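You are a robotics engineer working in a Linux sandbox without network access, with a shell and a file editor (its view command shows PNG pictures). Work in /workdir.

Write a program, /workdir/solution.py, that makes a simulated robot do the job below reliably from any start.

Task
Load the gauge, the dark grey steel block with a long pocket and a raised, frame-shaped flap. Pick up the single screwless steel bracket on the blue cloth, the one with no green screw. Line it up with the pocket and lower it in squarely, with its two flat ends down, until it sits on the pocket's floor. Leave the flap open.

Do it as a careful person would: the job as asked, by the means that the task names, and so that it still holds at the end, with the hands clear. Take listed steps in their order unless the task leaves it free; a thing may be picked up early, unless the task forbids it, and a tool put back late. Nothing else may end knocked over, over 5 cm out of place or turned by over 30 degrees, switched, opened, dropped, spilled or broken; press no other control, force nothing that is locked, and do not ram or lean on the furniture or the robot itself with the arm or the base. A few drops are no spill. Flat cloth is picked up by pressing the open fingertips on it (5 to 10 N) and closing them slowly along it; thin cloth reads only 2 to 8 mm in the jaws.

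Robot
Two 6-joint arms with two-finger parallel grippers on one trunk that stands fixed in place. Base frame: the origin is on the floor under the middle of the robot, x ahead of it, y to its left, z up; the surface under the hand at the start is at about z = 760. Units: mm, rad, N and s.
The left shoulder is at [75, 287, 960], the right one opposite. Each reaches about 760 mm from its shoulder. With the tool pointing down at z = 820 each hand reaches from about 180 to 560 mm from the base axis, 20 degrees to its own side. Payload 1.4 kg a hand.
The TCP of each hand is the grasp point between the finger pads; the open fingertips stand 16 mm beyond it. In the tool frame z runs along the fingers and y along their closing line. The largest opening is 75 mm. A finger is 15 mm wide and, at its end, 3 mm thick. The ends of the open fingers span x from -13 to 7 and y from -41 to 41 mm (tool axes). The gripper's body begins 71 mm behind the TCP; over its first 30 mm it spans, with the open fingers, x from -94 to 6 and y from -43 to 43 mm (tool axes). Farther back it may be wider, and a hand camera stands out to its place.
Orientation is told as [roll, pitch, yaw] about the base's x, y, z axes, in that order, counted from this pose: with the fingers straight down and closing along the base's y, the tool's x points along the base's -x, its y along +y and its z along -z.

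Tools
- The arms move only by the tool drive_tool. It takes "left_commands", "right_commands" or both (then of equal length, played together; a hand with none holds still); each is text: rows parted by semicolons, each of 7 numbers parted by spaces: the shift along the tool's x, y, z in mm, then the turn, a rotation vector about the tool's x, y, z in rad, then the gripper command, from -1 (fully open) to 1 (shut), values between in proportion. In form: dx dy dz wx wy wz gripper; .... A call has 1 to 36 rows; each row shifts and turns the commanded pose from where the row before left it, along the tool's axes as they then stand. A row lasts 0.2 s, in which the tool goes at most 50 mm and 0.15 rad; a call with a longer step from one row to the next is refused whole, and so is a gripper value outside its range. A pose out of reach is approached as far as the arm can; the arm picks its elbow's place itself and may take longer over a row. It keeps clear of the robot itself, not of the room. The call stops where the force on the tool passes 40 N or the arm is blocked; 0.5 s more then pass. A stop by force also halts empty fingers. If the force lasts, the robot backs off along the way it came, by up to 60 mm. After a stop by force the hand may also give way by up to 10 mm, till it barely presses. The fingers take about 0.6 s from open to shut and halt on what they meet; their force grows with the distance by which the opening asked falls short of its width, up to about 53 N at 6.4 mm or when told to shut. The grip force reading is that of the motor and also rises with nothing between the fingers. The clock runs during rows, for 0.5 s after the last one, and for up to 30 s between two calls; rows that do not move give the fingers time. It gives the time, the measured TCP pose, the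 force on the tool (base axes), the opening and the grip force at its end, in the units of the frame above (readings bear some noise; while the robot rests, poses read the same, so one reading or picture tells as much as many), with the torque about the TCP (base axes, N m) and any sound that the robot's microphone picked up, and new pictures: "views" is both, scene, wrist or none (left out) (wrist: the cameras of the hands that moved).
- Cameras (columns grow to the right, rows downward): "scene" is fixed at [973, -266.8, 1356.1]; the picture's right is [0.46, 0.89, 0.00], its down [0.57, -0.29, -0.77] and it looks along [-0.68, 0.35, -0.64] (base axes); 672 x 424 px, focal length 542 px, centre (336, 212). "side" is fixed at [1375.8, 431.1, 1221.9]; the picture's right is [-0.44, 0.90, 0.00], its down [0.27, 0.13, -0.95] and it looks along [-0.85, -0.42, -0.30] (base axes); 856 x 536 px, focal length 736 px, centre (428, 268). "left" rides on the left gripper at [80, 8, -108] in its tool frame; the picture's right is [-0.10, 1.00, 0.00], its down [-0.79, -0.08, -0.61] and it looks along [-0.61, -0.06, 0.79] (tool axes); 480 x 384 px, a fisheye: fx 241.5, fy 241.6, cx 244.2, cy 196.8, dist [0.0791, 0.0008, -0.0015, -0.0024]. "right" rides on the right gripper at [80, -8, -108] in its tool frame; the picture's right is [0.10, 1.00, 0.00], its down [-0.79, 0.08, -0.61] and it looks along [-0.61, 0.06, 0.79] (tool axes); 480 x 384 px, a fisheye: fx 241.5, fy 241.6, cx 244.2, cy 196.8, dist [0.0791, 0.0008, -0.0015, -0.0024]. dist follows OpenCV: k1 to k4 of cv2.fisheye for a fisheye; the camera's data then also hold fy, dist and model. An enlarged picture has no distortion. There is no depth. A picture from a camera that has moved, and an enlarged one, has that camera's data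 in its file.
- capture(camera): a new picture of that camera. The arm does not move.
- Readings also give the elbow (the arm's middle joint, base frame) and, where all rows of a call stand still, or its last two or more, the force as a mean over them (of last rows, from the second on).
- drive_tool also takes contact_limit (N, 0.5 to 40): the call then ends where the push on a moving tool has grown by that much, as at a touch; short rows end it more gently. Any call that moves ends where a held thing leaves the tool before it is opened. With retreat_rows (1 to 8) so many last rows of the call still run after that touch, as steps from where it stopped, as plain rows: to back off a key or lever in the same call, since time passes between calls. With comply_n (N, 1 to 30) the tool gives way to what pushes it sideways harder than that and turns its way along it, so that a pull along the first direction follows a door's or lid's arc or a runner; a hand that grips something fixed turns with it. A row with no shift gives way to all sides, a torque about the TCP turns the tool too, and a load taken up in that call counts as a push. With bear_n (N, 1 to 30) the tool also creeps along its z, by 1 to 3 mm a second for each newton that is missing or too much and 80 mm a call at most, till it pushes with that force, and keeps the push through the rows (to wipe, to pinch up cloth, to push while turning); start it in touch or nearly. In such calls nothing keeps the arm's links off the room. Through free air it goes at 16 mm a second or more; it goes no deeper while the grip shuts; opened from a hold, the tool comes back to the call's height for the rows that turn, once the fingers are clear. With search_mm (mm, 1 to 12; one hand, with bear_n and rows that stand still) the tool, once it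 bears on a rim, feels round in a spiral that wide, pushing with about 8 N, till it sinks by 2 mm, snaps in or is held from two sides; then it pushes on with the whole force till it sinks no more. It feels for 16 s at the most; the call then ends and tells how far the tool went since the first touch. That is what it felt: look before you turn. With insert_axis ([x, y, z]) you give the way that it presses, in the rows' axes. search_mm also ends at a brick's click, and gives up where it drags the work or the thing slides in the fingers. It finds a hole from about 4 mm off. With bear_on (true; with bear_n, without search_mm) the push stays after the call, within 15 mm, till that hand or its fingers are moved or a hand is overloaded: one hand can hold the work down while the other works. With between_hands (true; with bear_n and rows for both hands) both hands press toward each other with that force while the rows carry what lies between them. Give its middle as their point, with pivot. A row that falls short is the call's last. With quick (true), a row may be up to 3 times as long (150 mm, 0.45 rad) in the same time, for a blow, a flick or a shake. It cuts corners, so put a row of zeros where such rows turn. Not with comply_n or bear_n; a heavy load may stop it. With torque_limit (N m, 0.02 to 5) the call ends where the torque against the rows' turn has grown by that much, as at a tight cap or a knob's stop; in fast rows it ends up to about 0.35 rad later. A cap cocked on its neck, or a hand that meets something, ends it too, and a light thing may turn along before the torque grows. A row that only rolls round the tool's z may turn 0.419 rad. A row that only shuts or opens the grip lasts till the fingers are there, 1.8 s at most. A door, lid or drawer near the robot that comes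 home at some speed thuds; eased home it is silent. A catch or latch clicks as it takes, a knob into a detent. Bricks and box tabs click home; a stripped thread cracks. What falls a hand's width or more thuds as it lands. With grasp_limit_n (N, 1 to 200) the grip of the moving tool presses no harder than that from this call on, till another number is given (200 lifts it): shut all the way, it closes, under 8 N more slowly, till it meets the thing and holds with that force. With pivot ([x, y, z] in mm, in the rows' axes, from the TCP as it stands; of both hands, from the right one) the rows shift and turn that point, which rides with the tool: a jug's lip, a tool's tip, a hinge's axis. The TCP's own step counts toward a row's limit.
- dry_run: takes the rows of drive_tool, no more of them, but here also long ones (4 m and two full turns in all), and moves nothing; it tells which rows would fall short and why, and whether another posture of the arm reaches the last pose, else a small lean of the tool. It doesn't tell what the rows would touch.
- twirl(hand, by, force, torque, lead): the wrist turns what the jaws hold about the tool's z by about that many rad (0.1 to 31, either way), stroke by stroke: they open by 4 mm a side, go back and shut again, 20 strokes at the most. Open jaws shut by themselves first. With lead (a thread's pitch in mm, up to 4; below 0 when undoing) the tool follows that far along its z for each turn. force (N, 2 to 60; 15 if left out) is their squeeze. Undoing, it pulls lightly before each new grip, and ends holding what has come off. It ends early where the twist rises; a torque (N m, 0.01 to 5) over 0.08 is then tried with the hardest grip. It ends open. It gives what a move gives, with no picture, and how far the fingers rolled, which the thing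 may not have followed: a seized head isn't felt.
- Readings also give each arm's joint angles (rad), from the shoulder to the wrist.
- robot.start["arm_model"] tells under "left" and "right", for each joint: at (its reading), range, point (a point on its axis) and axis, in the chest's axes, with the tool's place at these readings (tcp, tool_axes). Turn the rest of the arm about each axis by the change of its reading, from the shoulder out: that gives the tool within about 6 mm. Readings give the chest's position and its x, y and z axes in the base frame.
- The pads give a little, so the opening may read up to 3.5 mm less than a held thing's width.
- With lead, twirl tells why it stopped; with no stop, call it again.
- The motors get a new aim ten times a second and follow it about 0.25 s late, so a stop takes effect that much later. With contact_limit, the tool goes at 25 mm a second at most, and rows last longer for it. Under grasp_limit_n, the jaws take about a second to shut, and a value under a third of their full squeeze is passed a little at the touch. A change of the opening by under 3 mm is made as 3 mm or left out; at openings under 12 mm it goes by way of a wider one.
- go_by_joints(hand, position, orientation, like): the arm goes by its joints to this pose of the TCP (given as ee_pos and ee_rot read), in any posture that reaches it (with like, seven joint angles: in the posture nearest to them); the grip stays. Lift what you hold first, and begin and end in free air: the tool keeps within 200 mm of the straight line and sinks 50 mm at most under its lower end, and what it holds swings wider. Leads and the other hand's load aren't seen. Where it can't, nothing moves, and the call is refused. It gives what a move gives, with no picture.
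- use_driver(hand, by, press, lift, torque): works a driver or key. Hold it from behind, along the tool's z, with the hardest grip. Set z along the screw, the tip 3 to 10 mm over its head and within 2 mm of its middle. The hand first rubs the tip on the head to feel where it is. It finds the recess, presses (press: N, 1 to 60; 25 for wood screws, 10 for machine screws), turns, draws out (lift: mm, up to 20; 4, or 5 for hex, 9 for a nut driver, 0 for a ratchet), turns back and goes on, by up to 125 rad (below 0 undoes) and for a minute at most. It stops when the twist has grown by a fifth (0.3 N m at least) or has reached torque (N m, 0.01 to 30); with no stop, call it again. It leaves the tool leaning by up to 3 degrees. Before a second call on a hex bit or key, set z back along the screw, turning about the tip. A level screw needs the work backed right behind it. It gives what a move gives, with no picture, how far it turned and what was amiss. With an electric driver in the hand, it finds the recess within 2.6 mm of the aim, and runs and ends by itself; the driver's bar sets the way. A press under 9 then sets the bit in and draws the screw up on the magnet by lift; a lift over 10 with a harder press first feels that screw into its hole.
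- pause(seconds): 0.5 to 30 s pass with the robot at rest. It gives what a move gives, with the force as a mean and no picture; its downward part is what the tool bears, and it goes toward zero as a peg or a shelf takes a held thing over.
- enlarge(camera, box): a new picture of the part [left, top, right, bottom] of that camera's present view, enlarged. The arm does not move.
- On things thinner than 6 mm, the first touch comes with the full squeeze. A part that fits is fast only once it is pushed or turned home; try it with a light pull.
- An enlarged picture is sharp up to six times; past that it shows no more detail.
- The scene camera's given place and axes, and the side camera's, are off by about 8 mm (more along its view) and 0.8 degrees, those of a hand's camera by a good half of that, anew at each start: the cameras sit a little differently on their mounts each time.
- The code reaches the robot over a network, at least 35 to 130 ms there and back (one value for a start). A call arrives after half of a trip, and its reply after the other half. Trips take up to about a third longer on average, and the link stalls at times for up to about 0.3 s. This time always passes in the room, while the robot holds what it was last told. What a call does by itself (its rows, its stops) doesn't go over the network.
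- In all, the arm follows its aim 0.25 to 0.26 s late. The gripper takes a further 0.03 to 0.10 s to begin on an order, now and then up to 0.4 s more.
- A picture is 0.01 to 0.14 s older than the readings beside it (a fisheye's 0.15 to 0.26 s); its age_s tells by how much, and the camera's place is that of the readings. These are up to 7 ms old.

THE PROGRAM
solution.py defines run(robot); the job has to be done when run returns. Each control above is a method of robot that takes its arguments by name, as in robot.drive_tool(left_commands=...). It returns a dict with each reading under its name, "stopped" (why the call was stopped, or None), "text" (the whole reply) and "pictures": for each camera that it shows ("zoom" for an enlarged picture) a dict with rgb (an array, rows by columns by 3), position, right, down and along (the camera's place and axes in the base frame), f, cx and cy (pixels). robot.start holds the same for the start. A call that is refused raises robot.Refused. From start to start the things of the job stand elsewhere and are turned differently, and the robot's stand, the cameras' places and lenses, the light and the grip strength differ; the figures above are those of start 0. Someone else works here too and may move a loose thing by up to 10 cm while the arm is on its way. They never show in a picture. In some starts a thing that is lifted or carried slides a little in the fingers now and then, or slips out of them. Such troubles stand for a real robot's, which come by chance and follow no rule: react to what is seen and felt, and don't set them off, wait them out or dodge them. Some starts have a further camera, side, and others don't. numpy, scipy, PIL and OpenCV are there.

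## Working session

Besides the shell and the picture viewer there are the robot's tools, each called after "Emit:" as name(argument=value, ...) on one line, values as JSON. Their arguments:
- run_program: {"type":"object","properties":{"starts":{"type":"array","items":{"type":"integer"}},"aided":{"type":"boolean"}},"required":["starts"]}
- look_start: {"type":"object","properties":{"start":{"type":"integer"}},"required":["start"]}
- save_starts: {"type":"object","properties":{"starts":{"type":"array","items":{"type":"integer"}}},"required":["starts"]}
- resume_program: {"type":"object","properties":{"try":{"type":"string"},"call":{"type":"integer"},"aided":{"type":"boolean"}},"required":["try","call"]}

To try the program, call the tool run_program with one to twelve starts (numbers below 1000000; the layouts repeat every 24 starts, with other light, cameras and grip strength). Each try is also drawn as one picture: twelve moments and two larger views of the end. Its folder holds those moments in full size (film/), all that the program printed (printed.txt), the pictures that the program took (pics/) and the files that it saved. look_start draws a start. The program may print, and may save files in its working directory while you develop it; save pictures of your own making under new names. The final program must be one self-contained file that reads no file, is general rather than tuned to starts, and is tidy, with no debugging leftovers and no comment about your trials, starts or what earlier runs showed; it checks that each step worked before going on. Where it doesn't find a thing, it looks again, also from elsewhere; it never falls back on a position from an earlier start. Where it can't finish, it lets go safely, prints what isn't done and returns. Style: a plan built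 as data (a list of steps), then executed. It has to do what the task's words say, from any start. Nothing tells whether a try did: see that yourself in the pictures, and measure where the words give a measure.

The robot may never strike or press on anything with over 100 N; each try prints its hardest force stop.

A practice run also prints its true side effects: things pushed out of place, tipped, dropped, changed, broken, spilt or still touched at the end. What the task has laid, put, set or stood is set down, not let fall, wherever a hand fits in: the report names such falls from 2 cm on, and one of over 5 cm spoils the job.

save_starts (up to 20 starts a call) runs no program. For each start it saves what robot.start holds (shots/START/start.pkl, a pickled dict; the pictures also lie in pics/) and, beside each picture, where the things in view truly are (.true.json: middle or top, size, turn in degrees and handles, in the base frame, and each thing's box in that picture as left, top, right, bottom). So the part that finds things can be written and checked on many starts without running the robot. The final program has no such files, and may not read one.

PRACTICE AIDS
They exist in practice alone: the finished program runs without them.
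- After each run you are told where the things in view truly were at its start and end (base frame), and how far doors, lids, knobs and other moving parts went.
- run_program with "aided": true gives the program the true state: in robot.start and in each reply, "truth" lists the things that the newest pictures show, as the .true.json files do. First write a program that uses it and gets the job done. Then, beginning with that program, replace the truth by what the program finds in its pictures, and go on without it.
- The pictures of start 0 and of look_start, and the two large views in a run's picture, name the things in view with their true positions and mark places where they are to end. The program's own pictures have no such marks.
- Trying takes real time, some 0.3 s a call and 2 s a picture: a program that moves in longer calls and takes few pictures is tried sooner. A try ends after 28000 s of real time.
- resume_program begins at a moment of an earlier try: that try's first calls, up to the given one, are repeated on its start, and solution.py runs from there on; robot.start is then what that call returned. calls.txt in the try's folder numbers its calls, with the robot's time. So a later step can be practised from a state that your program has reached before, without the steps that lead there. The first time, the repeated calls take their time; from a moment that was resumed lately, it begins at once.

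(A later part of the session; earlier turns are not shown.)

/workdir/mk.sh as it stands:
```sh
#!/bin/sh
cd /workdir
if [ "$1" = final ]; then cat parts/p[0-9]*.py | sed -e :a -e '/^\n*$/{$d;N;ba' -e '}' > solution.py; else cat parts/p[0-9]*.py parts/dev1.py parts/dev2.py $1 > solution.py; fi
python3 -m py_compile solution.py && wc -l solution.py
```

```bash
cd /workdir && cat parts/p5*.py
```

```text
# ----------------------------------------------------------------------------
# Reach and clearance
# ----------------------------------------------------------------------------

DOWN = pose(np.diag([-1.0, 1.0, -1.0]))
SHOULDER = 1            # the joint that lifts the arm
TRUNK_FRONT = 150.0     # the robot keeps a hand's camera ahead of this x
CAMERA_HOUSING = box((-15, 100), (-22, 22), (-134, -102))
WRIST_SOLIDS = [solid(CAMERA_HOUSING), solid(box((-84, -4), (-40, 40), (-270, -101)))]


def bounds(tools, points):
    """The least x, y and z of points that ride with the tool, for each tool frame."""
    tools = np.reshape(tools, (-1, 4, 4))
    return (tools[:, :3, :3] @ points.T).min(axis=2) + tools[:, :3, 3]


class Arm:
    """An arm's kinematics, for many poses at once."""

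    def __init__(self, reading, side):
        model = reading["arm_model"][side]
        chest = pose(np.transpose(reading["chest axes"]), reading["chest position"])
        real = norm(model["axis"], axis=1) > 0.5
        self.at = np.array(model["at"])[real]
        self.limits = np.array(model["range"])[real]
        self.points = apply(chest, model["point"])[real]
        self.axes = unit(np.array(model["axis"])[real] @ chest[:3, :3].T)
        self.tool = chest @ pose(np.transpose(model["tool_axes"]), model["tcp"])

    def forward(self, angles):
        """Tool frames, and each joint's point and axis."""
        frames = np.tile(np.eye(4), (len(angles), 1, 1))
        points, axes = [], []
        for point, axis, change in zip(self.points, self.axes, (angles - self.at).T):
            points.append(frames[:, :3, :3] @ point + frames[:, :3, 3])
            axes.append(frames[:, :3, :3] @ axis)
            joint = np.tile(np.eye(4), (len(angles), 1, 1))
            joint[:, :3, :3] = Rotation.from_rotvec(change[:, None] * axis).as_matrix()
            joint[:, :3, 3] = point - joint[:, :3, :3] @ point
            frames = frames @ joint
        return frames @ self.tool, np.stack(points, 1), np.stack(axes, 1)

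    def solve(self, goals):
        """Joint angles for the tool frames, and whether these are met."""
        goals = np.reshape(goals, (-1, 4, 4))
        angles = np.tile(self.at, (len(goals), 1))
        for _ in range(16):
            tools, points, axes = self.forward(angles)
            twist = Rotation.from_matrix(goals[:, :3, :3] @ tools[:, :3, :3].transpose(0, 2, 1))
            miss = np.c_[(goals[:, :3, 3] - tools[:, :3, 3]) / 300, twist.as_rotvec()]
            rates = np.concatenate([np.cross(axes, tools[:, None, :3, 3] - points) / 300, axes], axis=2)
            damped = rates @ rates.transpose(0, 2, 1) + 1e-3 * np.eye(6)
            step = np.linalg.solve(damped, rates @ miss[..., None])[..., 0]
            angles = angles + step / np.maximum(1, norm(step, axis=1, keepdims=True) / 0.5)
            angles = np.clip(angles, *(self.limits + [-0.3, 0.3]).T)
        return angles, norm(miss, axis=1) < 1e-3

    def ease(self, goals):
        """How far (rad) each tool frame is from a joint's limit, a stretched elbow or the trunk."""
        angles, met = self.solve(goals)
        points = self.forward(angles)[1]
        bones = norm(points[:, 2] - points[:, 1], axis=1) + norm(points[:, 3] - points[:, 2], axis=1)
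        spare = (bones - norm(points[:, 3] - points[:, 1], axis=1)) / 220
        room = np.minimum(angles - self.limits[:, 0], self.limits[:, 1] - angles).min(axis=1)
        ahead = (bounds(goals, CAMERA_HOUSING)[:, 0] - TRUNK_FRONT) / 130
        return np.where(met, np.min([room, spare, ahead], axis=0), -1.0)


GAUGE_SKIN = np.vstack([GAUGE.points[GAUGE.kind == OUTLINE][::4], GAUGE.corners,
                        apply(FLAP, box(range(-40, 41, 10), (0,), range(10, 61, 10))),
                        box(range(-60, 61, 15), (-25, -18.3, 18.3), (0,))])
FLAP_SKIN = GAUGE_SKIN[GAUGE_SKIN[:, 2] > 10]


def distance(frames, solids, points):
    """The least distance (at the safe side) from the points to solids that ride with each frame."""
    frames = np.reshape(frames, (-1, 4, 4))
    local = ((points - frames[:, None, :3, 3]) @ frames[:, :3, :3]).astype(np.float32)
    least = np.full(len(frames), np.inf)
    for planes in solids:
        planes = planes.astype(np.float32)
        outside = reduce(np.maximum, (local @ plane[:3] + plane[3] for plane in planes))
        least = np.minimum(least, outside.min(axis=1))
    return least


def clearance(tools, opening, gauge, skin=GAUGE_SKIN):
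    """The gap between the hand and the gauge with its flap."""
    return distance(tools, hand_model(round(opening)).solids + WRIST_SOLIDS, apply(gauge, skin))


def as_vector(tool):
    """A tool frame as the robot tells it: x, y, z, roll, pitch, yaw."""
    return np.r_[tool[:3, 3], Rotation.from_matrix((tool @ DOWN)[:3, :3]).as_euler("xyz")]


def as_tool(vector):
    return pose(Rotation.from_euler("xyz", vector[3:]).as_matrix(), vector[:3]) @ DOWN


def trace(start, vias, goal, pitch=20.0):
    """Tool frames along straight legs through the via points, turning evenly on the way."""
    start, goal = as_vector(start), as_vector(goal)
    places = np.array([start[:3], *vias, goal[:3]])
    across = np.r_[0, np.cumsum(norm(np.diff(places[:, :2], axis=0), axis=1) + 0.01)]
    knots = np.c_[places, start[3:] + np.outer(across / across[-1], goal[3:] - start[3:])]
    vectors = []
    for first, last in zip(knots, knots[1:]):
        count = 1 + int(max(norm((last - first)[:3]), 200 * norm((last - first)[3:])) / pitch)
        vectors += list(np.linspace(first, last, count + 1)[1:])
    return np.array([as_tool(vector) for vector in vectors])


def route(hand, goal, gauge):
    """A way for the hand to goal that keeps off the flap; a load goes round it, low over the cloth."""
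    start = hand.tool()
    ends = np.array([start[:3, 3], goal[:3, 3]])

    def room(tools):
        gaps = clearance(tools, max(hand.opening, hand.value("gripper_width")), gauge, FLAP_SKIN)
        if hand.load is not None:
            gaps = np.minimum(gaps, distance(tools @ hand.load, BRACKET.solids, apply(gauge, FLAP_SKIN)))
        return gaps

    def beside(radius, angle):
        return np.r_[apply(gauge, [radius * np.cos(angle), 30 + radius * np.sin(angle), 0])[:2], ends[:, 2].max()]

    ways = [[]]
    if hand.load is not None:
        for radius, angle in product((120, 160, 210, 260), np.arange(0, 360, 20) * DEG):
            ways.append([beside(radius, angle)])
            for arc in (-3.2, -2.1, -1.0, 1.0, 2.1, 3.2):
                ways.append([beside(radius, angle + part) for part in np.linspace(0, arc, 4)])
        ways.sort(key=lambda vias: norm(np.diff([ends[0], *vias, ends[1]], axis=0), axis=1).sum())
    off_flap = np.sign(apply(inv(gauge @ FLAP), ends)[:, 1:2]) * gauge[:2, 1]
    for top, inward, aside in product((TABLE_Z + 160, TABLE_Z + 200), (0, 0.2, 0.4), (0, 45)):
        places = ends[:, :2] + inward * (hand.home - ends[:, :2]) + aside * off_flap
        first, last = np.c_[places, np.maximum(ends[:, 2], top)]
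        ways += [[first, last], [first, np.r_[hand.home, top], last]]

    end_room = room(np.array([start, goal]))
    least_ease = min(0.04, hand.ease([start, goal]).min() - 0.02)
    for slope, vias in product((0.15, 0.03), ways):
        tools = trace(start, vias, goal)
        away = norm(tools[:, None, :3, 3] - ends, axis=2)
        needed = np.minimum(30.0, (np.minimum(0.8 * end_room, end_room - 1) + slope * away).min(axis=1))
        if all(np.all(room(tools[::k]) > needed[::k]) and np.all(hand.ease(tools[::k]) > least_ease) for k in (5, 1)):
            return tools
    return None


# ----------------------------------------------------------------------------
# Ways to hold the bracket
# ----------------------------------------------------------------------------

# frame is the tool's in the bracket's; seats tells whether the grip is steady enough for the pocket.
Grip = namedtuple("Grip", "kind frame opening width force cost seats")


def all_grips():
    """Across the bridge beside its tab, or lengthwise by the legs; leaning gives the arm more reach."""
    grips = []
    for yaw, lean in product((0, np.pi), range(0, 49, 4)):
        leaning = DOWN @ turn(y=-lean * DEG)
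        for x, side, twist in product((-14, 25), (0, -6, 6, -13, 13), (0, -12, 12)):
            frame = shift(x, 0, BRIDGE_TOP - SHEET / 2) @ turn(z=yaw + twist * DEG) @ turn(side * DEG) @ leaning
            cost = abs(lean - 12) / 70 + (side / 11) ** 2 + abs(twist) / 15 + 0.8 * (x > 0)
            grips.append(Grip(("across", yaw), frame @ shift(z=-8.5), 32.0, 2 * BRIDGE_HALF[1],
                              15 if abs(side) > 8 else 200, cost, x < 0 and abs(side) < 8 and twist == 0))
        frame = turn(z=yaw + np.pi / 2) @ leaning
        tips = apply(frame, [[6, 0, 16], [-5.5, 0, 16]])
        frame = shift(*-tips.mean(axis=0)[:2], 6 - tips[:, 2].min()) @ frame
        grips.append(Grip(("lengthwise", yaw), frame, FULL_OPENING, 2 * BRIDGE_HALF[0],
                          200, 0.3 + abs(lean - 12) / 120, True))
    return grips


GRIPS = all_grips()


def loosened(grip):
    """The opening at which the fingers let go."""
    return min(FULL_OPENING, grip.width + 14)
```

```bash
cd /workdir && ./mk.sh final && grep -n -i -E 'truth|open\(|debug|trial|import |pickle|TODO' solution.py; ls runs | grep -E 'start(14[4-9]|1[5-9][0-9])$'; ls shots | awk '$1>=144' | head; md5sum solution.py
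```

```text
1632 solution.py
8:from collections import Counter, namedtuple
9:from functools import lru_cache, reduce
10:from itertools import product
12:import cv2
13:import numpy as np
14:from scipy.spatial import ConvexHull
15:from scipy.spatial.transform import Rotation
a442189f3e435e89a541258a4224ef8b  solution.py
```

Emit:
run_program(starts=[144,145,146,147,148,149,150,151,152,153,154,155], aided=false)

```text
start 144: the program ran to its end; ended at 190 s after 115 calls; force stops 0; side effects: none; picture: runs/027_start144/film.png
truly, at the start (base frame, mm): screwless steel bracket middle [609.0, 75.0, 770.0], turned 24.0 degrees; pocket of the gauge top [574.0, -87.0, 769.0], turned -126.0 degrees; steel pocket gauge middle [571.0, -84.0, 772.0], turned -126.0 degrees; flap of the gauge middle [601.0, -107.0, 821.0], turned to 100.0 degrees (shut 0.0, open 100.0); brown liner paper middle [420.0, 450.0, 760.0], its own corners [[556.0, 289.0, 760.0], [533.0, 629.0, 760.0], [283.0, 611.0, 760.0], [307.0, 272.0, 760.0]], 100% lying open
truly, at the end (base frame, mm): screwless steel bracket middle [574.0, -87.0, 780.0], turned 53.0 degrees; pocket of the gauge top [574.0, -87.0, 769.0], turned -127.0 degrees; brown liner paper middle [420.0, 450.0, 760.0], its own corners [[556.0, 289.0, 760.0], [533.0, 629.0, 760.0], [283.0, 611.0, 760.0], [307.0, 272.0, 760.0]], 100% lying open; cream rag middle [540.0, -493.0, 777.0], its own corners [[533.0, -516.0, 761.0], [449.0, -506.0, 779.0], [533.0, -363.0, 761.0], [624.0, -503.0, 761.0]], 35% lying open
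truly, parts that move: flap of the gauge turns from 0 (shut) to 100 (open) degrees: 100 at the start, 100 to 100 on the way, 100 at the end

start 145: the program ran to its end; ended at 107 s after 75 calls; force stops 0; side effects: none; picture: runs/027_start145/film.png
truly, at the start (base frame, mm): screwless steel bracket middle [426.0, 110.0, 770.0], turned 98.0 degrees; pocket of the gauge top [638.0, -71.0, 769.0], turned -69.0 degrees; brown liner paper middle [420.0, 450.0, 760.0], its own corners [[557.0, 289.0, 760.0], [533.0, 628.0, 760.0], [283.0, 611.0, 760.0], [307.0, 272.0, 760.0]], 100% lying open; steel pocket gauge middle [634.0, -72.0, 772.0], turned -69.0 degrees; flap of the gauge middle [670.0, -59.0, 821.0], turned to 100.0 degrees (shut 0.0, open 100.0)
truly, at the end (base frame, mm): screwless steel bracket middle [638.0, -71.0, 780.0], turned 111.0 degrees; pocket of the gauge top [638.0, -71.0, 769.0], turned -69.0 degrees; brown liner paper middle [420.0, 450.0, 760.0], its own corners [[557.0, 289.0, 760.0], [533.0, 628.0, 760.0], [283.0, 611.0, 760.0], [307.0, 272.0, 760.0]], 100% lying open; cream rag middle [540.0, -493.0, 777.0], its own corners [[533.0, -516.0, 761.0], [449.0, -507.0, 779.0], [533.0, -364.0, 761.0], [624.0, -503.0, 761.0]], 35% lying open
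truly, parts that move: flap of the gauge turns from 0 (shut) to 100 (open) degrees: 100 at the start, 100 to 100 on the way, 100 at the end

start 146: the program ran to its end; ended at 1270 s after 1015 calls; force stops 0; side effects: reject tipped; picture: runs/027_start146/film.png
truly, at the start (base frame, mm): screwless steel bracket middle [583.0, 50.0, 770.0], turned -78.0 degrees; pocket of the gauge top [507.0, -241.0, 769.0], turned 138.0 degrees; flap of the gauge middle [484.0, -266.0, 821.0], turned to 100.0 degrees (shut 0.0, open 100.0); brown liner paper middle [470.0, 400.0, 760.0], its own corners [[607.0, 239.0, 760.0], [583.0, 578.0, 760.0], [333.0, 561.0, 760.0], [357.0, 222.0, 760.0]], 100% lying open; steel pocket gauge middle [510.0, -238.0, 772.0], turned 138.0 degrees
truly, at the end (base frame, mm): screwless steel bracket middle [510.0, -240.0, 784.0], turned -46.0 degrees; pocket of the gauge top [507.0, -241.0, 769.0], turned 138.0 degrees; flap of the gauge middle [484.0, -267.0, 821.0], turned to 100.0 degrees (shut 0.0, open 100.0); brown liner paper middle [470.0, 400.0, 760.0], its own corners [[607.0, 239.0, 760.0], [583.0, 578.0, 760.0], [333.0, 561.0, 760.0], [357.0, 222.0, 760.0]], 100% lying open; steel pocket gauge middle [510.0, -238.0, 772.0], turned 138.0 degrees; cream rag middle [590.0, -543.0, 777.0], its own corners [[583.0, -566.0, 761.0], [499.0, -557.0, 779.0], [583.0, -414.0, 761.0], [674.0, -553.0, 761.0]], 35% lying open
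truly, parts that move: flap of the gauge turns from 0 (shut) to 100 (open) degrees: 100 at the start, 100 to 100 on the way, 100 at the end
Could not pick up the bracket: the bracket is not where it was.
Could not lower it to the pocket's floor: the bracket can't be made out over the gauge.
Could not find the gauge and the bracket: the screwless bracket is nowhere to be seen.
Could not find the gauge and the bracket: the screwless bracket is nowhere to be seen.
Could not find the gauge and the bracket: the screwless bracket is nowhere to be seen.
Could not find the gauge and the bracket: the screwless bracket is nowhere to be seen.
Could not find the gauge and the bracket: the screwless bracket is nowhere to be seen.
Could not find the gauge and the bracket: the screwless bracket is nowhere to be seen.
Could not find the gauge and the bracket: the screwless bracket is nowhere to be seen.
Not done: the bracket does not sit in the gauge's pocket.

start 147: the program ran to its end; ended at 338 s after 225 calls; force stops 0; side effects: none; picture: runs/027_start147/film.png
truly, at the start (base frame, mm): screwless steel bracket middle [502.0, -68.0, 770.0], turned -115.0 degrees; pocket of the gauge top [480.0, -208.0, 769.0], turned 32.0 degrees; flap of the gauge middle [462.0, -179.0, 821.0], turned to 100.0 degrees (shut 0.0, open 100.0); steel pocket gauge middle [482.0, -211.0, 772.0], turned 32.0 degrees; brown liner paper middle [470.0, 350.0, 760.0], its own corners [[607.0, 189.0, 760.0], [583.0, 528.0, 760.0], [333.0, 511.0, 760.0], [357.0, 172.0, 760.0]], 100% lying open
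truly, at the end (base frame, mm): screwless steel bracket middle [480.0, -208.0, 780.0], turned -148.0 degrees; pocket of the gauge top [480.0, -208.0, 769.0], turned 32.0 degrees; brown liner paper middle [470.0, 350.0, 760.0], its own corners [[607.0, 189.0, 760.0], [583.0, 528.0, 760.0], [333.0, 511.0, 760.0], [357.0, 172.0, 760.0]], 100% lying open; flap of the gauge middle [462.0, -179.0, 821.0], turned to 100.0 degrees (shut 0.0, open 100.0); steel pocket gauge middle [482.0, -211.0, 772.0], turned 32.0 degrees; cream rag middle [590.0, -593.0, 777.0], its own corners [[583.0, -616.0, 761.0], [499.0, -607.0, 779.0], [583.0, -464.0, 761.0], [674.0, -603.0, 761.0]], 35% lying open
truly, parts that move: flap of the gauge turns from 0 (shut) to 100 (open) degrees: 100 at the start, 100 to 100 on the way, 100 at the end
Could not lower it to the pocket's floor: this hold does not reach into the pocket.

start 148: the program ran to its end; ended at 103 s after 82 calls; force stops 0; side effects: none; picture: runs/027_start148/film.png
truly, at the start (base frame, mm): screwless steel bracket middle [456.0, 114.0, 770.0], turned -72.0 degrees; pocket of the gauge top [544.0, -90.0, 769.0], turned 152.0 degrees; flap of the gauge middle [528.0, -120.0, 821.0], turned to 100.0 degrees (shut 0.0, open 100.0); brown liner paper middle [420.0, 400.0, 760.0], its own corners [[557.0, 239.0, 760.0], [533.0, 578.0, 760.0], [283.0, 561.0, 760.0], [307.0, 222.0, 760.0]], 100% lying open; steel pocket gauge middle [546.0, -86.0, 772.0], turned 152.0 degrees
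truly, at the end (base frame, mm): screwless steel bracket middle [544.0, -90.0, 780.0], turned -28.0 degrees; pocket of the gauge top [544.0, -90.0, 769.0], turned 152.0 degrees; brown liner paper middle [420.0, 400.0, 760.0], its own corners [[557.0, 239.0, 760.0], [533.0, 578.0, 760.0], [283.0, 561.0, 760.0], [307.0, 222.0, 760.0]], 100% lying open; cream rag middle [540.0, -543.0, 777.0], its own corners [[533.0, -566.0, 761.0], [449.0, -557.0, 779.0], [533.0, -414.0, 761.0], [624.0, -553.0, 761.0]], 35% lying open; flap of the gauge middle [528.0, -120.0, 821.0], turned to 100.0 degrees (shut 0.0, open 100.0)
truly, parts that move: flap of the gauge turns from 0 (shut) to 100 (open) degrees: 100 at the start, 100 to 100 on the way, 100 at the end

start 149: the program ran to its end; ended at 135 s after 94 calls; force stops 0; side effects: none; picture: runs/027_start149/film.png
truly, at the start (base frame, mm): screwless steel bracket middle [445.0, 124.0, 770.0], turned -162.0 degrees; pocket of the gauge top [410.0, 9.0, 769.0], turned -30.0 degrees; flap of the gauge middle [427.0, 38.0, 821.0], turned to 100.0 degrees (shut 0.0, open 100.0); steel pocket gauge middle [408.0, 6.0, 772.0], turned -30.0 degrees; brown liner paper middle [420.0, 450.0, 760.0], its own corners [[557.0, 289.0, 760.0], [533.0, 628.0, 760.0], [283.0, 611.0, 760.0], [307.0, 272.0, 760.0]], 100% lying open
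truly, at the end (base frame, mm): screwless steel bracket middle [410.0, 9.0, 780.0], turned 150.0 degrees; pocket of the gauge top [410.0, 9.0, 769.0], turned -30.0 degrees; brown liner paper middle [420.0, 450.0, 760.0], its own corners [[557.0, 289.0, 760.0], [533.0, 628.0, 760.0], [283.0, 611.0, 760.0], [307.0, 272.0, 760.0]], 100% lying open; cream rag middle [540.0, -493.0, 777.0], its own corners [[533.0, -516.0, 761.0], [449.0, -507.0, 779.0], [533.0, -364.0, 761.0], [624.0, -503.0, 761.0]], 35% lying open; flap of the gauge middle [427.0, 38.0, 821.0], turned to 100.0 degrees (shut 0.0, open 100.0)
truly, parts that move: flap of the gauge turns from 0 (shut) to 100 (open) degrees: 100 at the start, 100 to 100 on the way, 100 at the end

start 150: the program ran to its end; ended at 1119 s after 920 calls; force stops 0; side effects: reject tipped; picture: runs/027_start150/film.png
truly, at the start (base frame, mm): screwless steel bracket middle [430.0, 66.0, 770.0], turned 161.0 degrees; pocket of the gauge top [454.0, -38.0, 769.0], turned 19.0 degrees; flap of the gauge middle [443.0, -6.0, 821.0], turned to 100.0 degrees (shut 0.0, open 100.0); steel pocket gauge middle [455.0, -42.0, 772.0], turned 19.0 degrees; brown liner paper middle [470.0, 400.0, 760.0], its own corners [[606.0, 239.0, 760.0], [583.0, 579.0, 760.0], [333.0, 561.0, 760.0], [357.0, 222.0, 760.0]], 100% lying open
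truly, at the end (base frame, mm): screwless steel bracket middle [350.0, -106.0, 770.0], turned 155.0 degrees; pocket of the gauge top [454.0, -38.0, 769.0], turned 19.0 degrees; brown liner paper middle [470.0, 400.0, 760.0], its own corners [[606.0, 239.0, 760.0], [583.0, 579.0, 760.0], [333.0, 561.0, 760.0], [357.0, 222.0, 760.0]], 100% lying open; cream rag middle [590.0, -543.0, 777.0], its own corners [[583.0, -566.0, 761.0], [499.0, -556.0, 779.0], [583.0, -413.0, 761.0], [674.0, -553.0, 761.0]], 35% lying open; flap of the gauge middle [443.0, -6.0, 821.0], turned to 100.0 degrees (shut 0.0, open 100.0); steel pocket gauge middle [455.0, -42.0, 772.0], turned 19.0 degrees
truly, parts that move: flap of the gauge turns from 0 (shut) to 100 (open) degrees: 100 at the start, 100 to 100 on the way, 100 at the end
Could not line it up with the pocket: the right hand stopped: stopped in row 29 (right hand): the held thing left the tool; the commanded pose is now the measured one.
Could not find the gauge and the bracket: the screwless bracket is nowhere to be seen.
Could not find the gauge and the bracket: the screwless bracket is nowhere to be seen.
Could not find the gauge and the bracket: the screwless bracket is nowhere to be seen.
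Could not find the gauge and the bracket: the screwless bracket is nowhere to be seen.
Could not find the gauge and the bracket: the screwless bracket is nowhere to be seen.
Could not pick up the bracket: the right hand has no free way.
Could not find the gauge and the bracket: the screwless bracket is nowhere to be seen.
Could not pick up the bracket: the right hand has no free way.
Not done: the bracket does not sit in the gauge's pocket.

start 151: the program ran to its end; ended at 106 s after 74 calls; force stops 0; side effects: none; picture: runs/027_start151/film.png
truly, at the start (base frame, mm): screwless steel bracket middle [356.0, 116.0, 770.0], turned -112.0 degrees; pocket of the gauge top [348.0, -134.0, 769.0], turned -64.0 degrees; flap of the gauge middle [379.0, -119.0, 821.0], turned to 100.0 degrees (shut 0.0, open 100.0); steel pocket gauge middle [344.0, -136.0, 772.0], turned -64.0 degrees; brown liner paper middle [370.0, 400.0, 760.0], its own corners [[506.0, 239.0, 760.0], [483.0, 578.0, 760.0], [233.0, 561.0, 760.0], [257.0, 222.0, 760.0]], 100% lying open
truly, at the end (base frame, mm): screwless steel bracket middle [348.0, -133.0, 780.0], turned -64.0 degrees; pocket of the gauge top [348.0, -134.0, 769.0], turned -64.0 degrees; brown liner paper middle [370.0, 400.0, 760.0], its own corners [[506.0, 239.0, 760.0], [483.0, 578.0, 760.0], [233.0, 561.0, 760.0], [257.0, 222.0, 760.0]], 100% lying open; flap of the gauge middle [379.0, -119.0, 821.0], turned to 100.0 degrees (shut 0.0, open 100.0); steel pocket gauge middle [344.0, -136.0, 772.0], turned -64.0 degrees; cream rag middle [490.0, -543.0, 777.0], its own corners [[483.0, -566.0, 761.0], [399.0, -556.0, 779.0], [483.0, -413.0, 761.0], [574.0, -553.0, 761.0]], 35%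 lying open
truly, parts that move: flap of the gauge turns from 0 (shut) to 100 (open) degrees: 100 at the start, 100 to 100 on the way, 100 at the end

start 152: the program ran to its end; ended at 1032 s after 866 calls; force stops 0; side effects: reject tipped; picture: runs/027_start152/film.png
truly, at the start (base frame, mm): screwless steel bracket middle [325.0, 100.0, 770.0], turned 90.0 degrees; pocket of the gauge top [424.0, -80.0, 769.0], turned 56.0 degrees; flap of the gauge middle [396.0, -61.0, 821.0], turned to 100.0 degrees (shut 0.0, open 100.0); steel pocket gauge middle [427.0, -82.0, 772.0], turned 56.0 degrees; brown liner paper middle [470.0, 400.0, 760.0], its own corners [[607.0, 239.0, 760.0], [583.0, 578.0, 760.0], [333.0, 561.0, 760.0], [357.0, 222.0, 760.0]], 100% lying open
truly, at the end (base frame, mm): screwless steel bracket middle [428.0, -82.0, 780.0], turned 58.0 degrees; pocket of the gauge top [424.0, -80.0, 769.0], turned 56.0 degrees; brown liner paper middle [470.0, 400.0, 760.0], its own corners [[607.0, 239.0, 760.0], [583.0, 578.0, 760.0], [333.0, 561.0, 760.0], [357.0, 222.0, 760.0]], 100% lying open; flap of the gauge middle [396.0, -61.0, 821.0], turned to 100.0 degrees (shut 0.0, open 100.0); steel pocket gauge middle [428.0, -82.0, 772.0], turned 56.0 degrees; cream rag middle [590.0, -543.0, 777.0], its own corners [[583.0, -566.0, 761.0], [499.0, -557.0, 779.0], [583.0, -414.0, 761.0], [674.0, -553.0, 761.0]], 35% lying open
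truly, parts that move: flap of the gauge turns from 0 (shut) to 100 (open) degrees: 100 at the start, 100 to 100 on the way, 100 at the end
Could not lower it to the pocket's floor: the bracket can't be made out over the gauge.
Could not find the gauge and the bracket: the screwless bracket is nowhere to be seen.
Could not make a plan: the bracket is out of reach.
Could not find the gauge and the bracket: the screwless bracket is nowhere to be seen.
Could not find the gauge and the bracket: the screwless bracket is nowhere to be seen.
Could not find the gauge and the bracket: the screwless bracket is nowhere to be seen.
Could not find the gauge and the bracket: the screwless bracket is nowhere to be seen.
Could not find the gauge and the bracket: the screwless bracket is nowhere to be seen.
Could not make a plan: the bracket is out of reach.
Not done: the bracket does not sit in the gauge's pocket.

start 153: the program ran to its end; ended at 167 s after 110 calls; force stops 0; side effects: none; picture: runs/027_start153/film.png
truly, at the start (base frame, mm): screwless steel bracket middle [661.0, 149.0, 770.0], turned -179.0 degrees; pocket of the gauge top [478.0, -163.0, 769.0], turned 120.0 degrees; flap of the gauge middle [449.0, -180.0, 821.0], turned to 100.0 degrees (shut 0.0, open 100.0); steel pocket gauge middle [481.0, -161.0, 772.0], turned 120.0 degrees; brown liner paper middle [420.0, 450.0, 760.0], its own corners [[557.0, 289.0, 760.0], [533.0, 628.0, 760.0], [283.0, 611.0, 760.0], [307.0, 272.0, 760.0]], 100% lying open
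truly, at the end (base frame, mm): screwless steel bracket middle [478.0, -163.0, 780.0], turned -60.0 degrees; pocket of the gauge top [477.0, -163.0, 769.0], turned 120.0 degrees; brown liner paper middle [420.0, 450.0, 760.0], its own corners [[557.0, 289.0, 760.0], [533.0, 628.0, 760.0], [283.0, 611.0, 760.0], [307.0, 272.0, 760.0]], 100% lying open; flap of the gauge middle [448.0, -180.0, 821.0], turned to 100.0 degrees (shut 0.0, open 100.0); cream rag middle [540.0, -493.0, 777.0], its own corners [[533.0, -516.0, 761.0], [449.0, -507.0, 779.0], [533.0, -364.0, 761.0], [624.0, -503.0, 761.0]], 35% lying open; steel pocket gauge middle [481.0, -161.0, 772.0], turned 120.0 degrees
truly, parts that move: flap of the gauge turns from 0 (shut) to 100 (open) degrees: 100 at the start, 100 to 100 on the way, 100 at the end

start 154: the program ran to its end; ended at 98 s after 71 calls; force stops 0; side effects: none; picture: runs/027_start154/film.png
truly, at the start (base frame, mm): screwless steel bracket middle [423.0, 17.0, 770.0], turned 150.0 degrees; pocket of the gauge top [427.0, -144.0, 769.0], turned -162.0 degrees; flap of the gauge middle [437.0, -176.0, 821.0], turned to 100.0 degrees (shut 0.0, open 100.0); steel pocket gauge middle [426.0, -140.0, 772.0], turned -162.0 degrees; brown liner paper middle [470.0, 350.0, 760.0], its own corners [[607.0, 189.0, 760.0], [583.0, 528.0, 760.0], [333.0, 511.0, 760.0], [357.0, 172.0, 760.0]], 100% lying open
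truly, at the end (base frame, mm): screwless steel bracket middle [427.0, -144.0, 780.0], turned -162.0 degrees; pocket of the gauge top [427.0, -144.0, 769.0], turned -162.0 degrees; flap of the gauge middle [437.0, -176.0, 821.0], turned to 100.0 degrees (shut 0.0, open 100.0); brown liner paper middle [470.0, 350.0, 760.0], its own corners [[607.0, 189.0, 760.0], [583.0, 528.0, 760.0], [333.0, 511.0, 760.0], [357.0, 172.0, 760.0]], 100% lying open; steel pocket gauge middle [426.0, -140.0, 772.0], turned -162.0 degrees; cream rag middle [590.0, -593.0, 777.0], its own corners [[583.0, -616.0, 761.0], [499.0, -607.0, 779.0], [583.0, -464.0, 761.0], [674.0, -603.0, 761.0]], 35% lying open
truly, parts that move: flap of the gauge turns from 0 (shut) to 100 (open) degrees: 100 at the start, 100 to 100 on the way, 100 at the end

start 155: the program ran to its end; ended at 803 s after 532 calls; force stops 0; side effects: reject tipped; picture: runs/027_start155/film.png
truly, at the start (base frame, mm): screwless steel bracket middle [652.0, 79.0, 770.0], turned 177.0 degrees; pocket of the gauge top [516.0, -188.0, 769.0], turned -91.0 degrees; flap of the gauge middle [550.0, -188.0, 821.0], turned to 100.0 degrees (shut 0.0, open 100.0); steel pocket gauge middle [512.0, -188.0, 772.0], turned -91.0 degrees; brown liner paper middle [420.0, 400.0, 760.0], its own corners [[557.0, 239.0, 760.0], [533.0, 578.0, 760.0], [283.0, 561.0, 760.0], [307.0, 222.0, 760.0]], 100% lying open; cream rag middle [540.0, -543.0, 777.0], its own corners [[533.0, -566.0, 761.0], [449.0, -557.0, 779.0], [533.0, -414.0, 761.0], [624.0, -553.0, 761.0]], 35% lying open
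truly, at the end (base frame, mm): screwless steel bracket middle [328.0, -73.0, 770.0], turned -120.0 degrees; pocket of the gauge top [516.0, -188.0, 769.0], turned -91.0 degrees; brown liner paper middle [420.0, 400.0, 760.0], its own corners [[557.0, 239.0, 760.0], [533.0, 578.0, 760.0], [283.0, 561.0, 760.0], [307.0, 222.0, 760.0]], 100% lying open; cream rag middle [540.0, -543.0, 777.0], its own corners [[533.0, -566.0, 761.0], [449.0, -557.0, 779.0], [533.0, -414.0, 761.0], [624.0, -553.0, 761.0]], 35% lying open; flap of the gauge middle [550.0, -188.0, 821.0], turned to 100.0 degrees (shut 0.0, open 100.0); steel pocket gauge middle [512.0, -188.0, 772.0], turned -91.0 degrees
truly, parts that move: flap of the gauge turns from 0 (shut) to 100 (open) degrees: 100 at the start, 100 to 100 on the way, 100 at the end
Could not lower it to the pocket's floor: the right hand is at the end of its reach.
Could not raise the hands: the right hand stopped: it fell short.
Could not set it down for a better grip: the bracket has slipped out.
Could not find the gauge and the bracket: the right hand stopped: it fell short.
Could not find the gauge and the bracket: the screwless bracket is nowhere to be seen.
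Could not pick up the bracket: the right hand has no free way.
Could not find the gauge and the bracket: the screwless bracket is nowhere to be seen.
Could not pick up the bracket: the bracket is not where it was.
Could not pick up the bracket: the bracket is not where it was.
Not done: the bracket does not sit in the gauge's pocket.
```

```bash
cd /workdir && ls runs/027_start146 runs/027_start146/film && ls runs/027_start146/pics | wc -l && ls runs/027_start146/pics | head -5; sed -n 1,140p runs/027_start146/calls.txt | cut -c1-110 | tail -45
```

```text
runs/027_start146:
calls.txt
film
film.png
pics
printed.txt
solution.py

runs/027_start146/film:
00_0s.png
01_32s.png
02_102s.png
03_164s.png
04_297s.png
05_446s.png
06_582s.png
07_682s.png
08_860s.png
09_987s.png
10_1163s.png
11_1270s.png
1652
000_left.json
000_left.png
000_right.json
000_right.png
000_scene.json
96 149.6 s enlarge
97 154.0 s drive_tool
98 154.2 s enlarge
99 158.9 s drive_tool
100 159.0 s enlarge
101 163.7 s drive_tool
102 163.9 s enlarge
103 168.5 s drive_tool
104 168.7 s enlarge
105 172.6 s drive_tool
106 173.0 s enlarge
107 177.0 s drive_tool
108 177.1 s enlarge
109 179.1 s drive_tool
110 179.2 s enlarge
111 181.2 s drive_tool
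112 181.3 s enlarge
113 183.6 s drive_tool
114 183.7 s enlarge
115 185.7 s drive_tool
116 185.8 s enlarge
117 189.2 s drive_tool
118 190.7 s drive_tool
119 193.8 s drive_tool
120 193.9 s capture
121 195.5 s enlarge
122 197.6 s drive_tool
123 197.7 s enlarge
124 198.8 s enlarge
125 212.8 s capture
126 213.4 s enlarge
127 213.9 s enlarge
128 214.4 s enlarge
129 214.9 s enlarge
130 215.8 s enlarge
131 216.1 s enlarge
132 216.4 s enlarge
133 216.8 s enlarge
134 217.1 s capture
135 218.5 s enlarge
136 219.1 s enlarge
137 219.6 s enlarge
138 220.1 s enlarge
139 221.9 s enlarge
140 222.3 s enlarge
```

View /workdir/runs/027_start146/film.png

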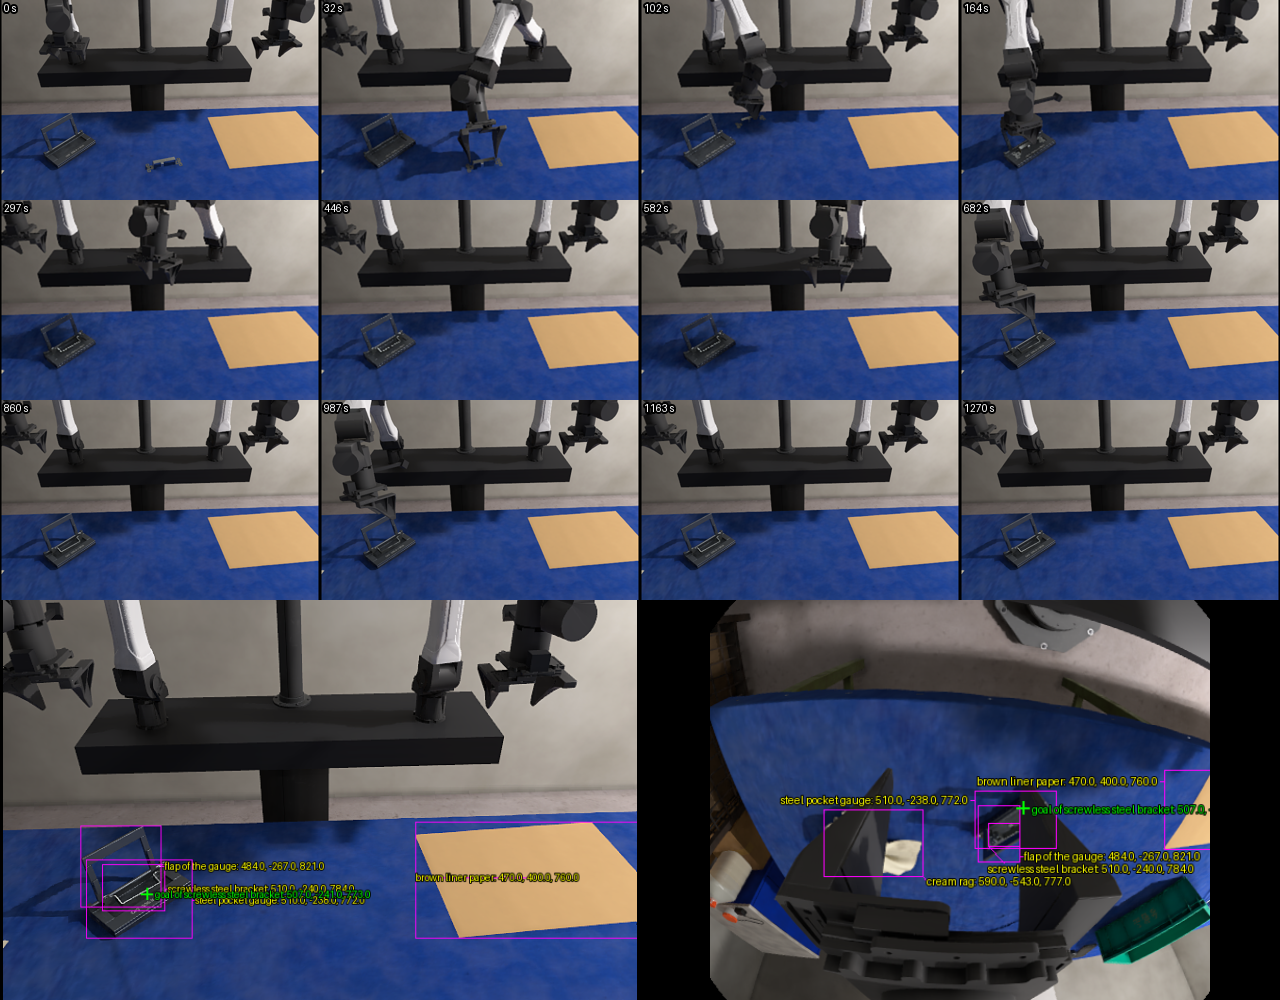

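```bash
cd /workdir && cat parts/dev1.py parts/dev2.py; cat ov.py; cat lg.sh; cat mont.py
```

```text
# ---- development hooks
import pickle,time,os,traceback
np.set_printoptions(suppress=True,precision=2,linewidth=200)
LOGF=open('log.txt','w')
def log(*a): print(*a,file=LOGF,flush=True)
def six(T): return np.r_[T[:3,3],Rotation.from_matrix(T[:3,:3]).as_euler('xyz')/DEG]
def deg6(s): return np.r_[s[:3],s[3:]/DEG]
PICS={}
class Spy:
    def __init__(s,robot): s.r=robot;s.start=robot.start;s.n=0;s.truth={};s.note(robot.start);s.f=open('replies.txt','w')
    def note(s,r):
        for t in r.get('truth') or []: s.truth[t['name'].split()[0]]=t
    def __getattr__(s,k):
        def f(**kw):
            s.n+=1;r=getattr(s.r,k)(**kw);s.note(r)
            for p in r.get('pictures',{}).values(): p['n']=s.n;PICS[s.n]=p
            print('##',s.n,k,{a:str(b)[:80] for a,b in kw.items()},'\n',r['text'],file=s.f,flush=True)
            return r
        return f
    def B(s): b=s.truth['screwless'];return shift(*b['centre'][:2],760)@turn(z=b['yaw']*DEG)
    def G(s): p=s.truth['pocket'];return shift(*p['top'][:2],775)@turn(z=p['yaw']*DEG)
FITS={};REG={}
_fit=fit_model
def fit_model(model,guess,views,reaches,blockers=(),*a,**k):
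    f=_fit(model,guess,views,reaches,blockers,*a,**k);key='B' if model is BRACKET else 'R' if model is BRIDGE else 'G' if model is GAUGE else 'F'
    REG[id(f)]=(f,[(v.lens.get('n',0),key,(None,f.share,f.frame,list(blockers),f.count)) for v in views])
    for n,k,x in REG[id(f)][1]: FITS.setdefault(n,{})[k]=x
    return f
def dump(): pickle.dump((FITS,PICS),open('fits.pkl','wb'))
import sys
def _wrap(name,post=None):
    f=globals()[name]
    def g(*a,**k):
        t=time.process_time();log(R.n,'>>',name)
        try: r=f(*a,**k)
        except Exception as e: log(R.n,'!!',name,repr(e),truth());raise
        if post: post(r,*a)
        log(R.n,'<<',name,'cpu %.1f'%(time.process_time()-t),truth());return r
    globals()[name]=g
def truth():
    b=R.truth.get('screwless')
    return (b['centre'],b['yaw'],b['tilt'],b['foot_top_z']) if b else ''
def desc(a):
    if isinstance(a,Hand): return a.side
    if isinstance(a,Grip): return 'grip w%.0f %s cost %.2f'%(a.width,deg6(as_vector(a.frame)).round(),a.cost)
    if isinstance(a,Entry): return 'entry %d %d'%(a.end,a.side)
    if isinstance(a,np.ndarray): return str(six(a).round())
    return str(a)
_wrap('make_plan',lambda r,job:[log('    plan',s.words,[desc(a) for a in s.arguments]) for s in job.plan[:-4]]+[log('    plan G',six(job.gauge),'B',six(job.bracket))])
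for _n in('look_over','pick_up','set_down','line_up','lower_in','let_go','inspect'): _wrap(_n)
TR=[]
def _fw(r,j,h,e): log(R.n,'WAY',r,h.side[0],'w%.0f'%h.grip.width,e.end,e.side,'ease %.2f'%h.arm.ease(h.aim)[0],''.join(TR));TR.clear()
_wrap('feel_way_in',_fw)
def _wm(cls,name,post):
    f=getattr(cls,name)
    def g(*a,**k):
        r=f(*a,**k);post(r,*a);return r
    setattr(cls,name,g)
_best=best_of
def best_of(*fits):
    b=_best(*fits)
    if id(b) in REG:
        for n,k,x in REG[id(b)][1]: FITS[n][k]=x
    return b
_fol=followed
def followed(*a): return best_of(_fol(*a))
_ewr=either_way_round
def either_way_round(*a): return best_of(_ewr(*a))
def sh(): return ' '.join('%s%.2f/%d'%(k,v[1],v[4]) for k,v in FITS.get(R.n,{}).items())
_wm(Hand,'sight',lambda r,h,e,*a:log(R.n,'sight',h.side,sh(),None if r is None else deg6(gap(e,r))[[0,1,5]].round(1),'bias',deg6(h.bias)[2:5].round(1)))
_wm(Hand,'between_jaws',lambda r,h,e:log(R.n,'jaws',sh(),None if r is None else six(inv(e)@r).round(1),h.value('gripper_width')))
_wm(Hand,'calibrate',lambda r,h:log(R.n,'cal',sh(),six(h.mount).round(1)))
_wm(Hand,'feel_play',lambda r,h:log(R.n,'play',(h.play[:,1]*1e3).round()))
_wm(Job,'find_from_afar',lambda r,j,*m:log(R.n,'afar',sh(),None if r is None else six(r)[[0,1,5]].round()))
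_wm(Job,'find_by_hand',lambda r,j,h,m:log(R.n,'byhand',h.side,sh(),None if r is None else six(r)))
LAST={}
def _m(r,j,h,e):
    LAST['t']='F %s lag %s'%((j.gauge[:3,:3].T@h.value('force')).round(),(h.lags()*1e3).round())
    if h.load is None: log(R.n,'measure',sh(),six(r))
_wm(Job,'measure',_m)
def _l(r,e,b):
    f=sys._getframe(3);st=f.f_locals.get('stage');k='-' if st is None else str([s is st for s in STAGES].index(True));TR.append(k)
    log(R.n,' L',k,sh(),r.round(1),LAST.get('t'),truth()[3] if truth() else '')
_wm(Entry,'lengths',_l)
PREPARATION[2]=PREPARATION[2]._replace(action=make_plan)
_run=run
def run(robot):
    global R
    R=Spy(robot);R.Refused=robot.Refused
    try: _run(R)
    finally: dump()
_wm(Hand,'sight_fallen',lambda r,h,e,m,g:(log(R.n,'fallen',h.side,sh(),None if r is None else six(inv(g)@r).round(),truth()),FALL.append(dict(pic=PICS.get(R.n),camera=h.camera(),last=e,margin=m,gauge=g,blockers=h.blockers(),truth=R.truth.get('screwless'),found=r)),pickle.dump(FALL,open('fall.pkl','wb'))))
FALL=[]
from lib2 import *
d=sys.argv[1]
if d.isdigit(): d=sorted(glob.glob(f'/workdir/runs/*_start{d}'))[-1]
F,P=pickle.load(open(d+'/fits.pkl','rb'));s=float(sys.argv[2]);ims=[]
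ns=[int(x) for x in sys.argv[3:]] or sorted(F)
if len(ns)==2 and ns[1]<0: ns=[n for n in range(ns[0],-ns[1]+1) if n in P]
for n in ns:
    if n not in P: continue
    im=P[n]['rgb'];k=s*480/im.shape[1];v=View(P[n])
    im=cv2.resize(im,None,fx=k,fy=k,interpolation=cv2.INTER_CUBIC if k>1 else cv2.INTER_AREA);t=str(n)
    for nm,x in F.get(n,{}).items():
        m=dict(R=BRIDGE,B=BRACKET,G=GAUGE,F=hand_model(75.))[nm]
        for u in (v.project(edge_points(m,x[2])[0][visible_edges(m,x[2],x[3])])+.5)*k-.5: cv2.circle(im,tuple(int(round(a*16)) for a in np.clip(u,-999,9999)),8,dict(R=(255,0,255),B=(255,0,0),G=(0,255,0),F=(255,255,0))[nm],-1,cv2.LINE_AA,4)
        t+=' %s%.2f'%(nm,x[1])
    cv2.putText(im,t,(25,14),0,.5,(255,255,0));ims.append(im)
tile(ims,'v/m.png',min(len(ims),int(1950/(480*s))))
#!/bin/sh
# lg.sh start [pattern]
d=$(ls -d /workdir/runs/*_start$1 | tail -1); echo "== $d"; cat $d/printed.txt | tail -8
grep -E "${2:-.}" $d/log.txt | grep -v '>>' | sed 's/  */ /g; s/\[ /[/g; s/\.0\b//g; s/\. / /g; s/\.\]/]/g; s/ \]/]/g; s/, / /g' | head -${3:-60}
import pickle,numpy as np,sys
from PIL import Image,ImageDraw
cam=sys.argv[1]; ss=list(range(int(sys.argv[2]),int(sys.argv[3])))
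ims=[]
for s in ss:
    d=pickle.load(open(f'shots/{s}/start.pkl','rb'))
    im=Image.fromarray(d['pictures'][cam]['rgb']); ImageDraw.Draw(im).text((5,5),str(s),fill=(255,255,0)); ims.append(im)
w=max(i.size[0] for i in ims);h=max(i.size[1] for i in ims)
c=3
M=Image.new('RGB',(w*c,h*((len(ims)+c-1)//c)))
for i,im in enumerate(ims): M.paste(im,((i%c)*w,(i//c)*h))
M.save('v/m.png')
```

```bash
cd /workdir && cat tile.py; ls runs/027_start146/pics | sed -n 1,20p | tr '\n' ' '; cat > pv.py <<'E'
# pv.py START scale first last [step] : the program's own pictures by call number
import sys,glob,cv2,numpy as np,re
d=sorted(glob.glob(f'/workdir/runs/*_start{sys.argv[1]}'))[-1];s=float(sys.argv[2]);a,b=int(sys.argv[3]),int(sys.argv[4]);st=int(sys.argv[5]) if len(sys.argv)>5 else 1
calls=[l.split() for l in open(d+'/calls.txt') if re.match(r'\d+ ',l)]
pc=[(int(c[0]),c[1]) for c in calls if c[3] in('enlarge','capture')]
files=sorted((f for f in glob.glob(d+'/pics/*.png') if not f.split('/')[-1].startswith('000')),key=lambda f:int(f.split('/')[-1].split('_')[0]))
print(len(pc),len(files))
ims=[]
for (n,t),f in [x for x in zip(pc,files) if a<=x[0][0]<=b][::st]:
    im=cv2.imread(f);k=s*480/im.shape[1];im=cv2.resize(im,None,fx=k,fy=k,interpolation=cv2.INTER_AREA)
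    im=np.clip(255*(im/255.)**.7,0,255).astype(np.uint8)
    cv2.putText(im,f'{n} {t}s',(5,14),0,.5,(0,255,255));ims.append(im)
c=min(len(ims),int(1950/(480*s)));h=max(i.shape[0] for i in ims);w=max(i.shape[1] for i in ims)
M=np.zeros((h*((len(ims)+c-1)//c),w*c,3),np.uint8)
for i,im in enumerate(ims): M[i//c*h:i//c*h+im.shape[0],i%c*w:i%c*w+im.shape[1]]=im
cv2.imwrite(sys.argv[6] if len(sys.argv)>6 else 'v/m.png',M)
E
python3 pv.py 146 0.8 78 116
```

```text
import sys
from PIL import Image,ImageDraw
def tile(files,out,c=2,scale=1):
    ims=[Image.open(f).convert('RGB') if isinstance(f,str) else Image.fromarray(f) for f in files]
    ims=[i.resize((int(i.size[0]*scale),int(i.size[1]*scale)),Image.LANCZOS) for i in ims]
    w=max(i.size[0] for i in ims);h=max(i.size[1] for i in ims)
    M=Image.new('RGB',(w*c,h*((len(ims)+c-1)//c)))
    for i,im in enumerate(ims):
        ImageDraw.Draw(im).text((3,3),files[i][-30:] if isinstance(files[i],str) else str(i),fill=(255,255,0))
        M.paste(im,((i%c)*w,(i//c)*h))
    M.save(out)
if __name__=='__main__':
    tile(sys.argv[3:],'v/m.png',int(sys.argv[1]),float(sys.argv[2]))
000_left.json 000_left.png 000_right.json 000_right.png 000_scene.json 000_scene.png 000_side.json 000_side.png 001_scene.json 001_scene.png 002_zoom.json 002_zoom.png 003_scene.json 003_scene.png 004_zoom.json 004_zoom.png 005_scene.json 005_scene.png 009_zoom.json 009_zoom.png 822 822
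```

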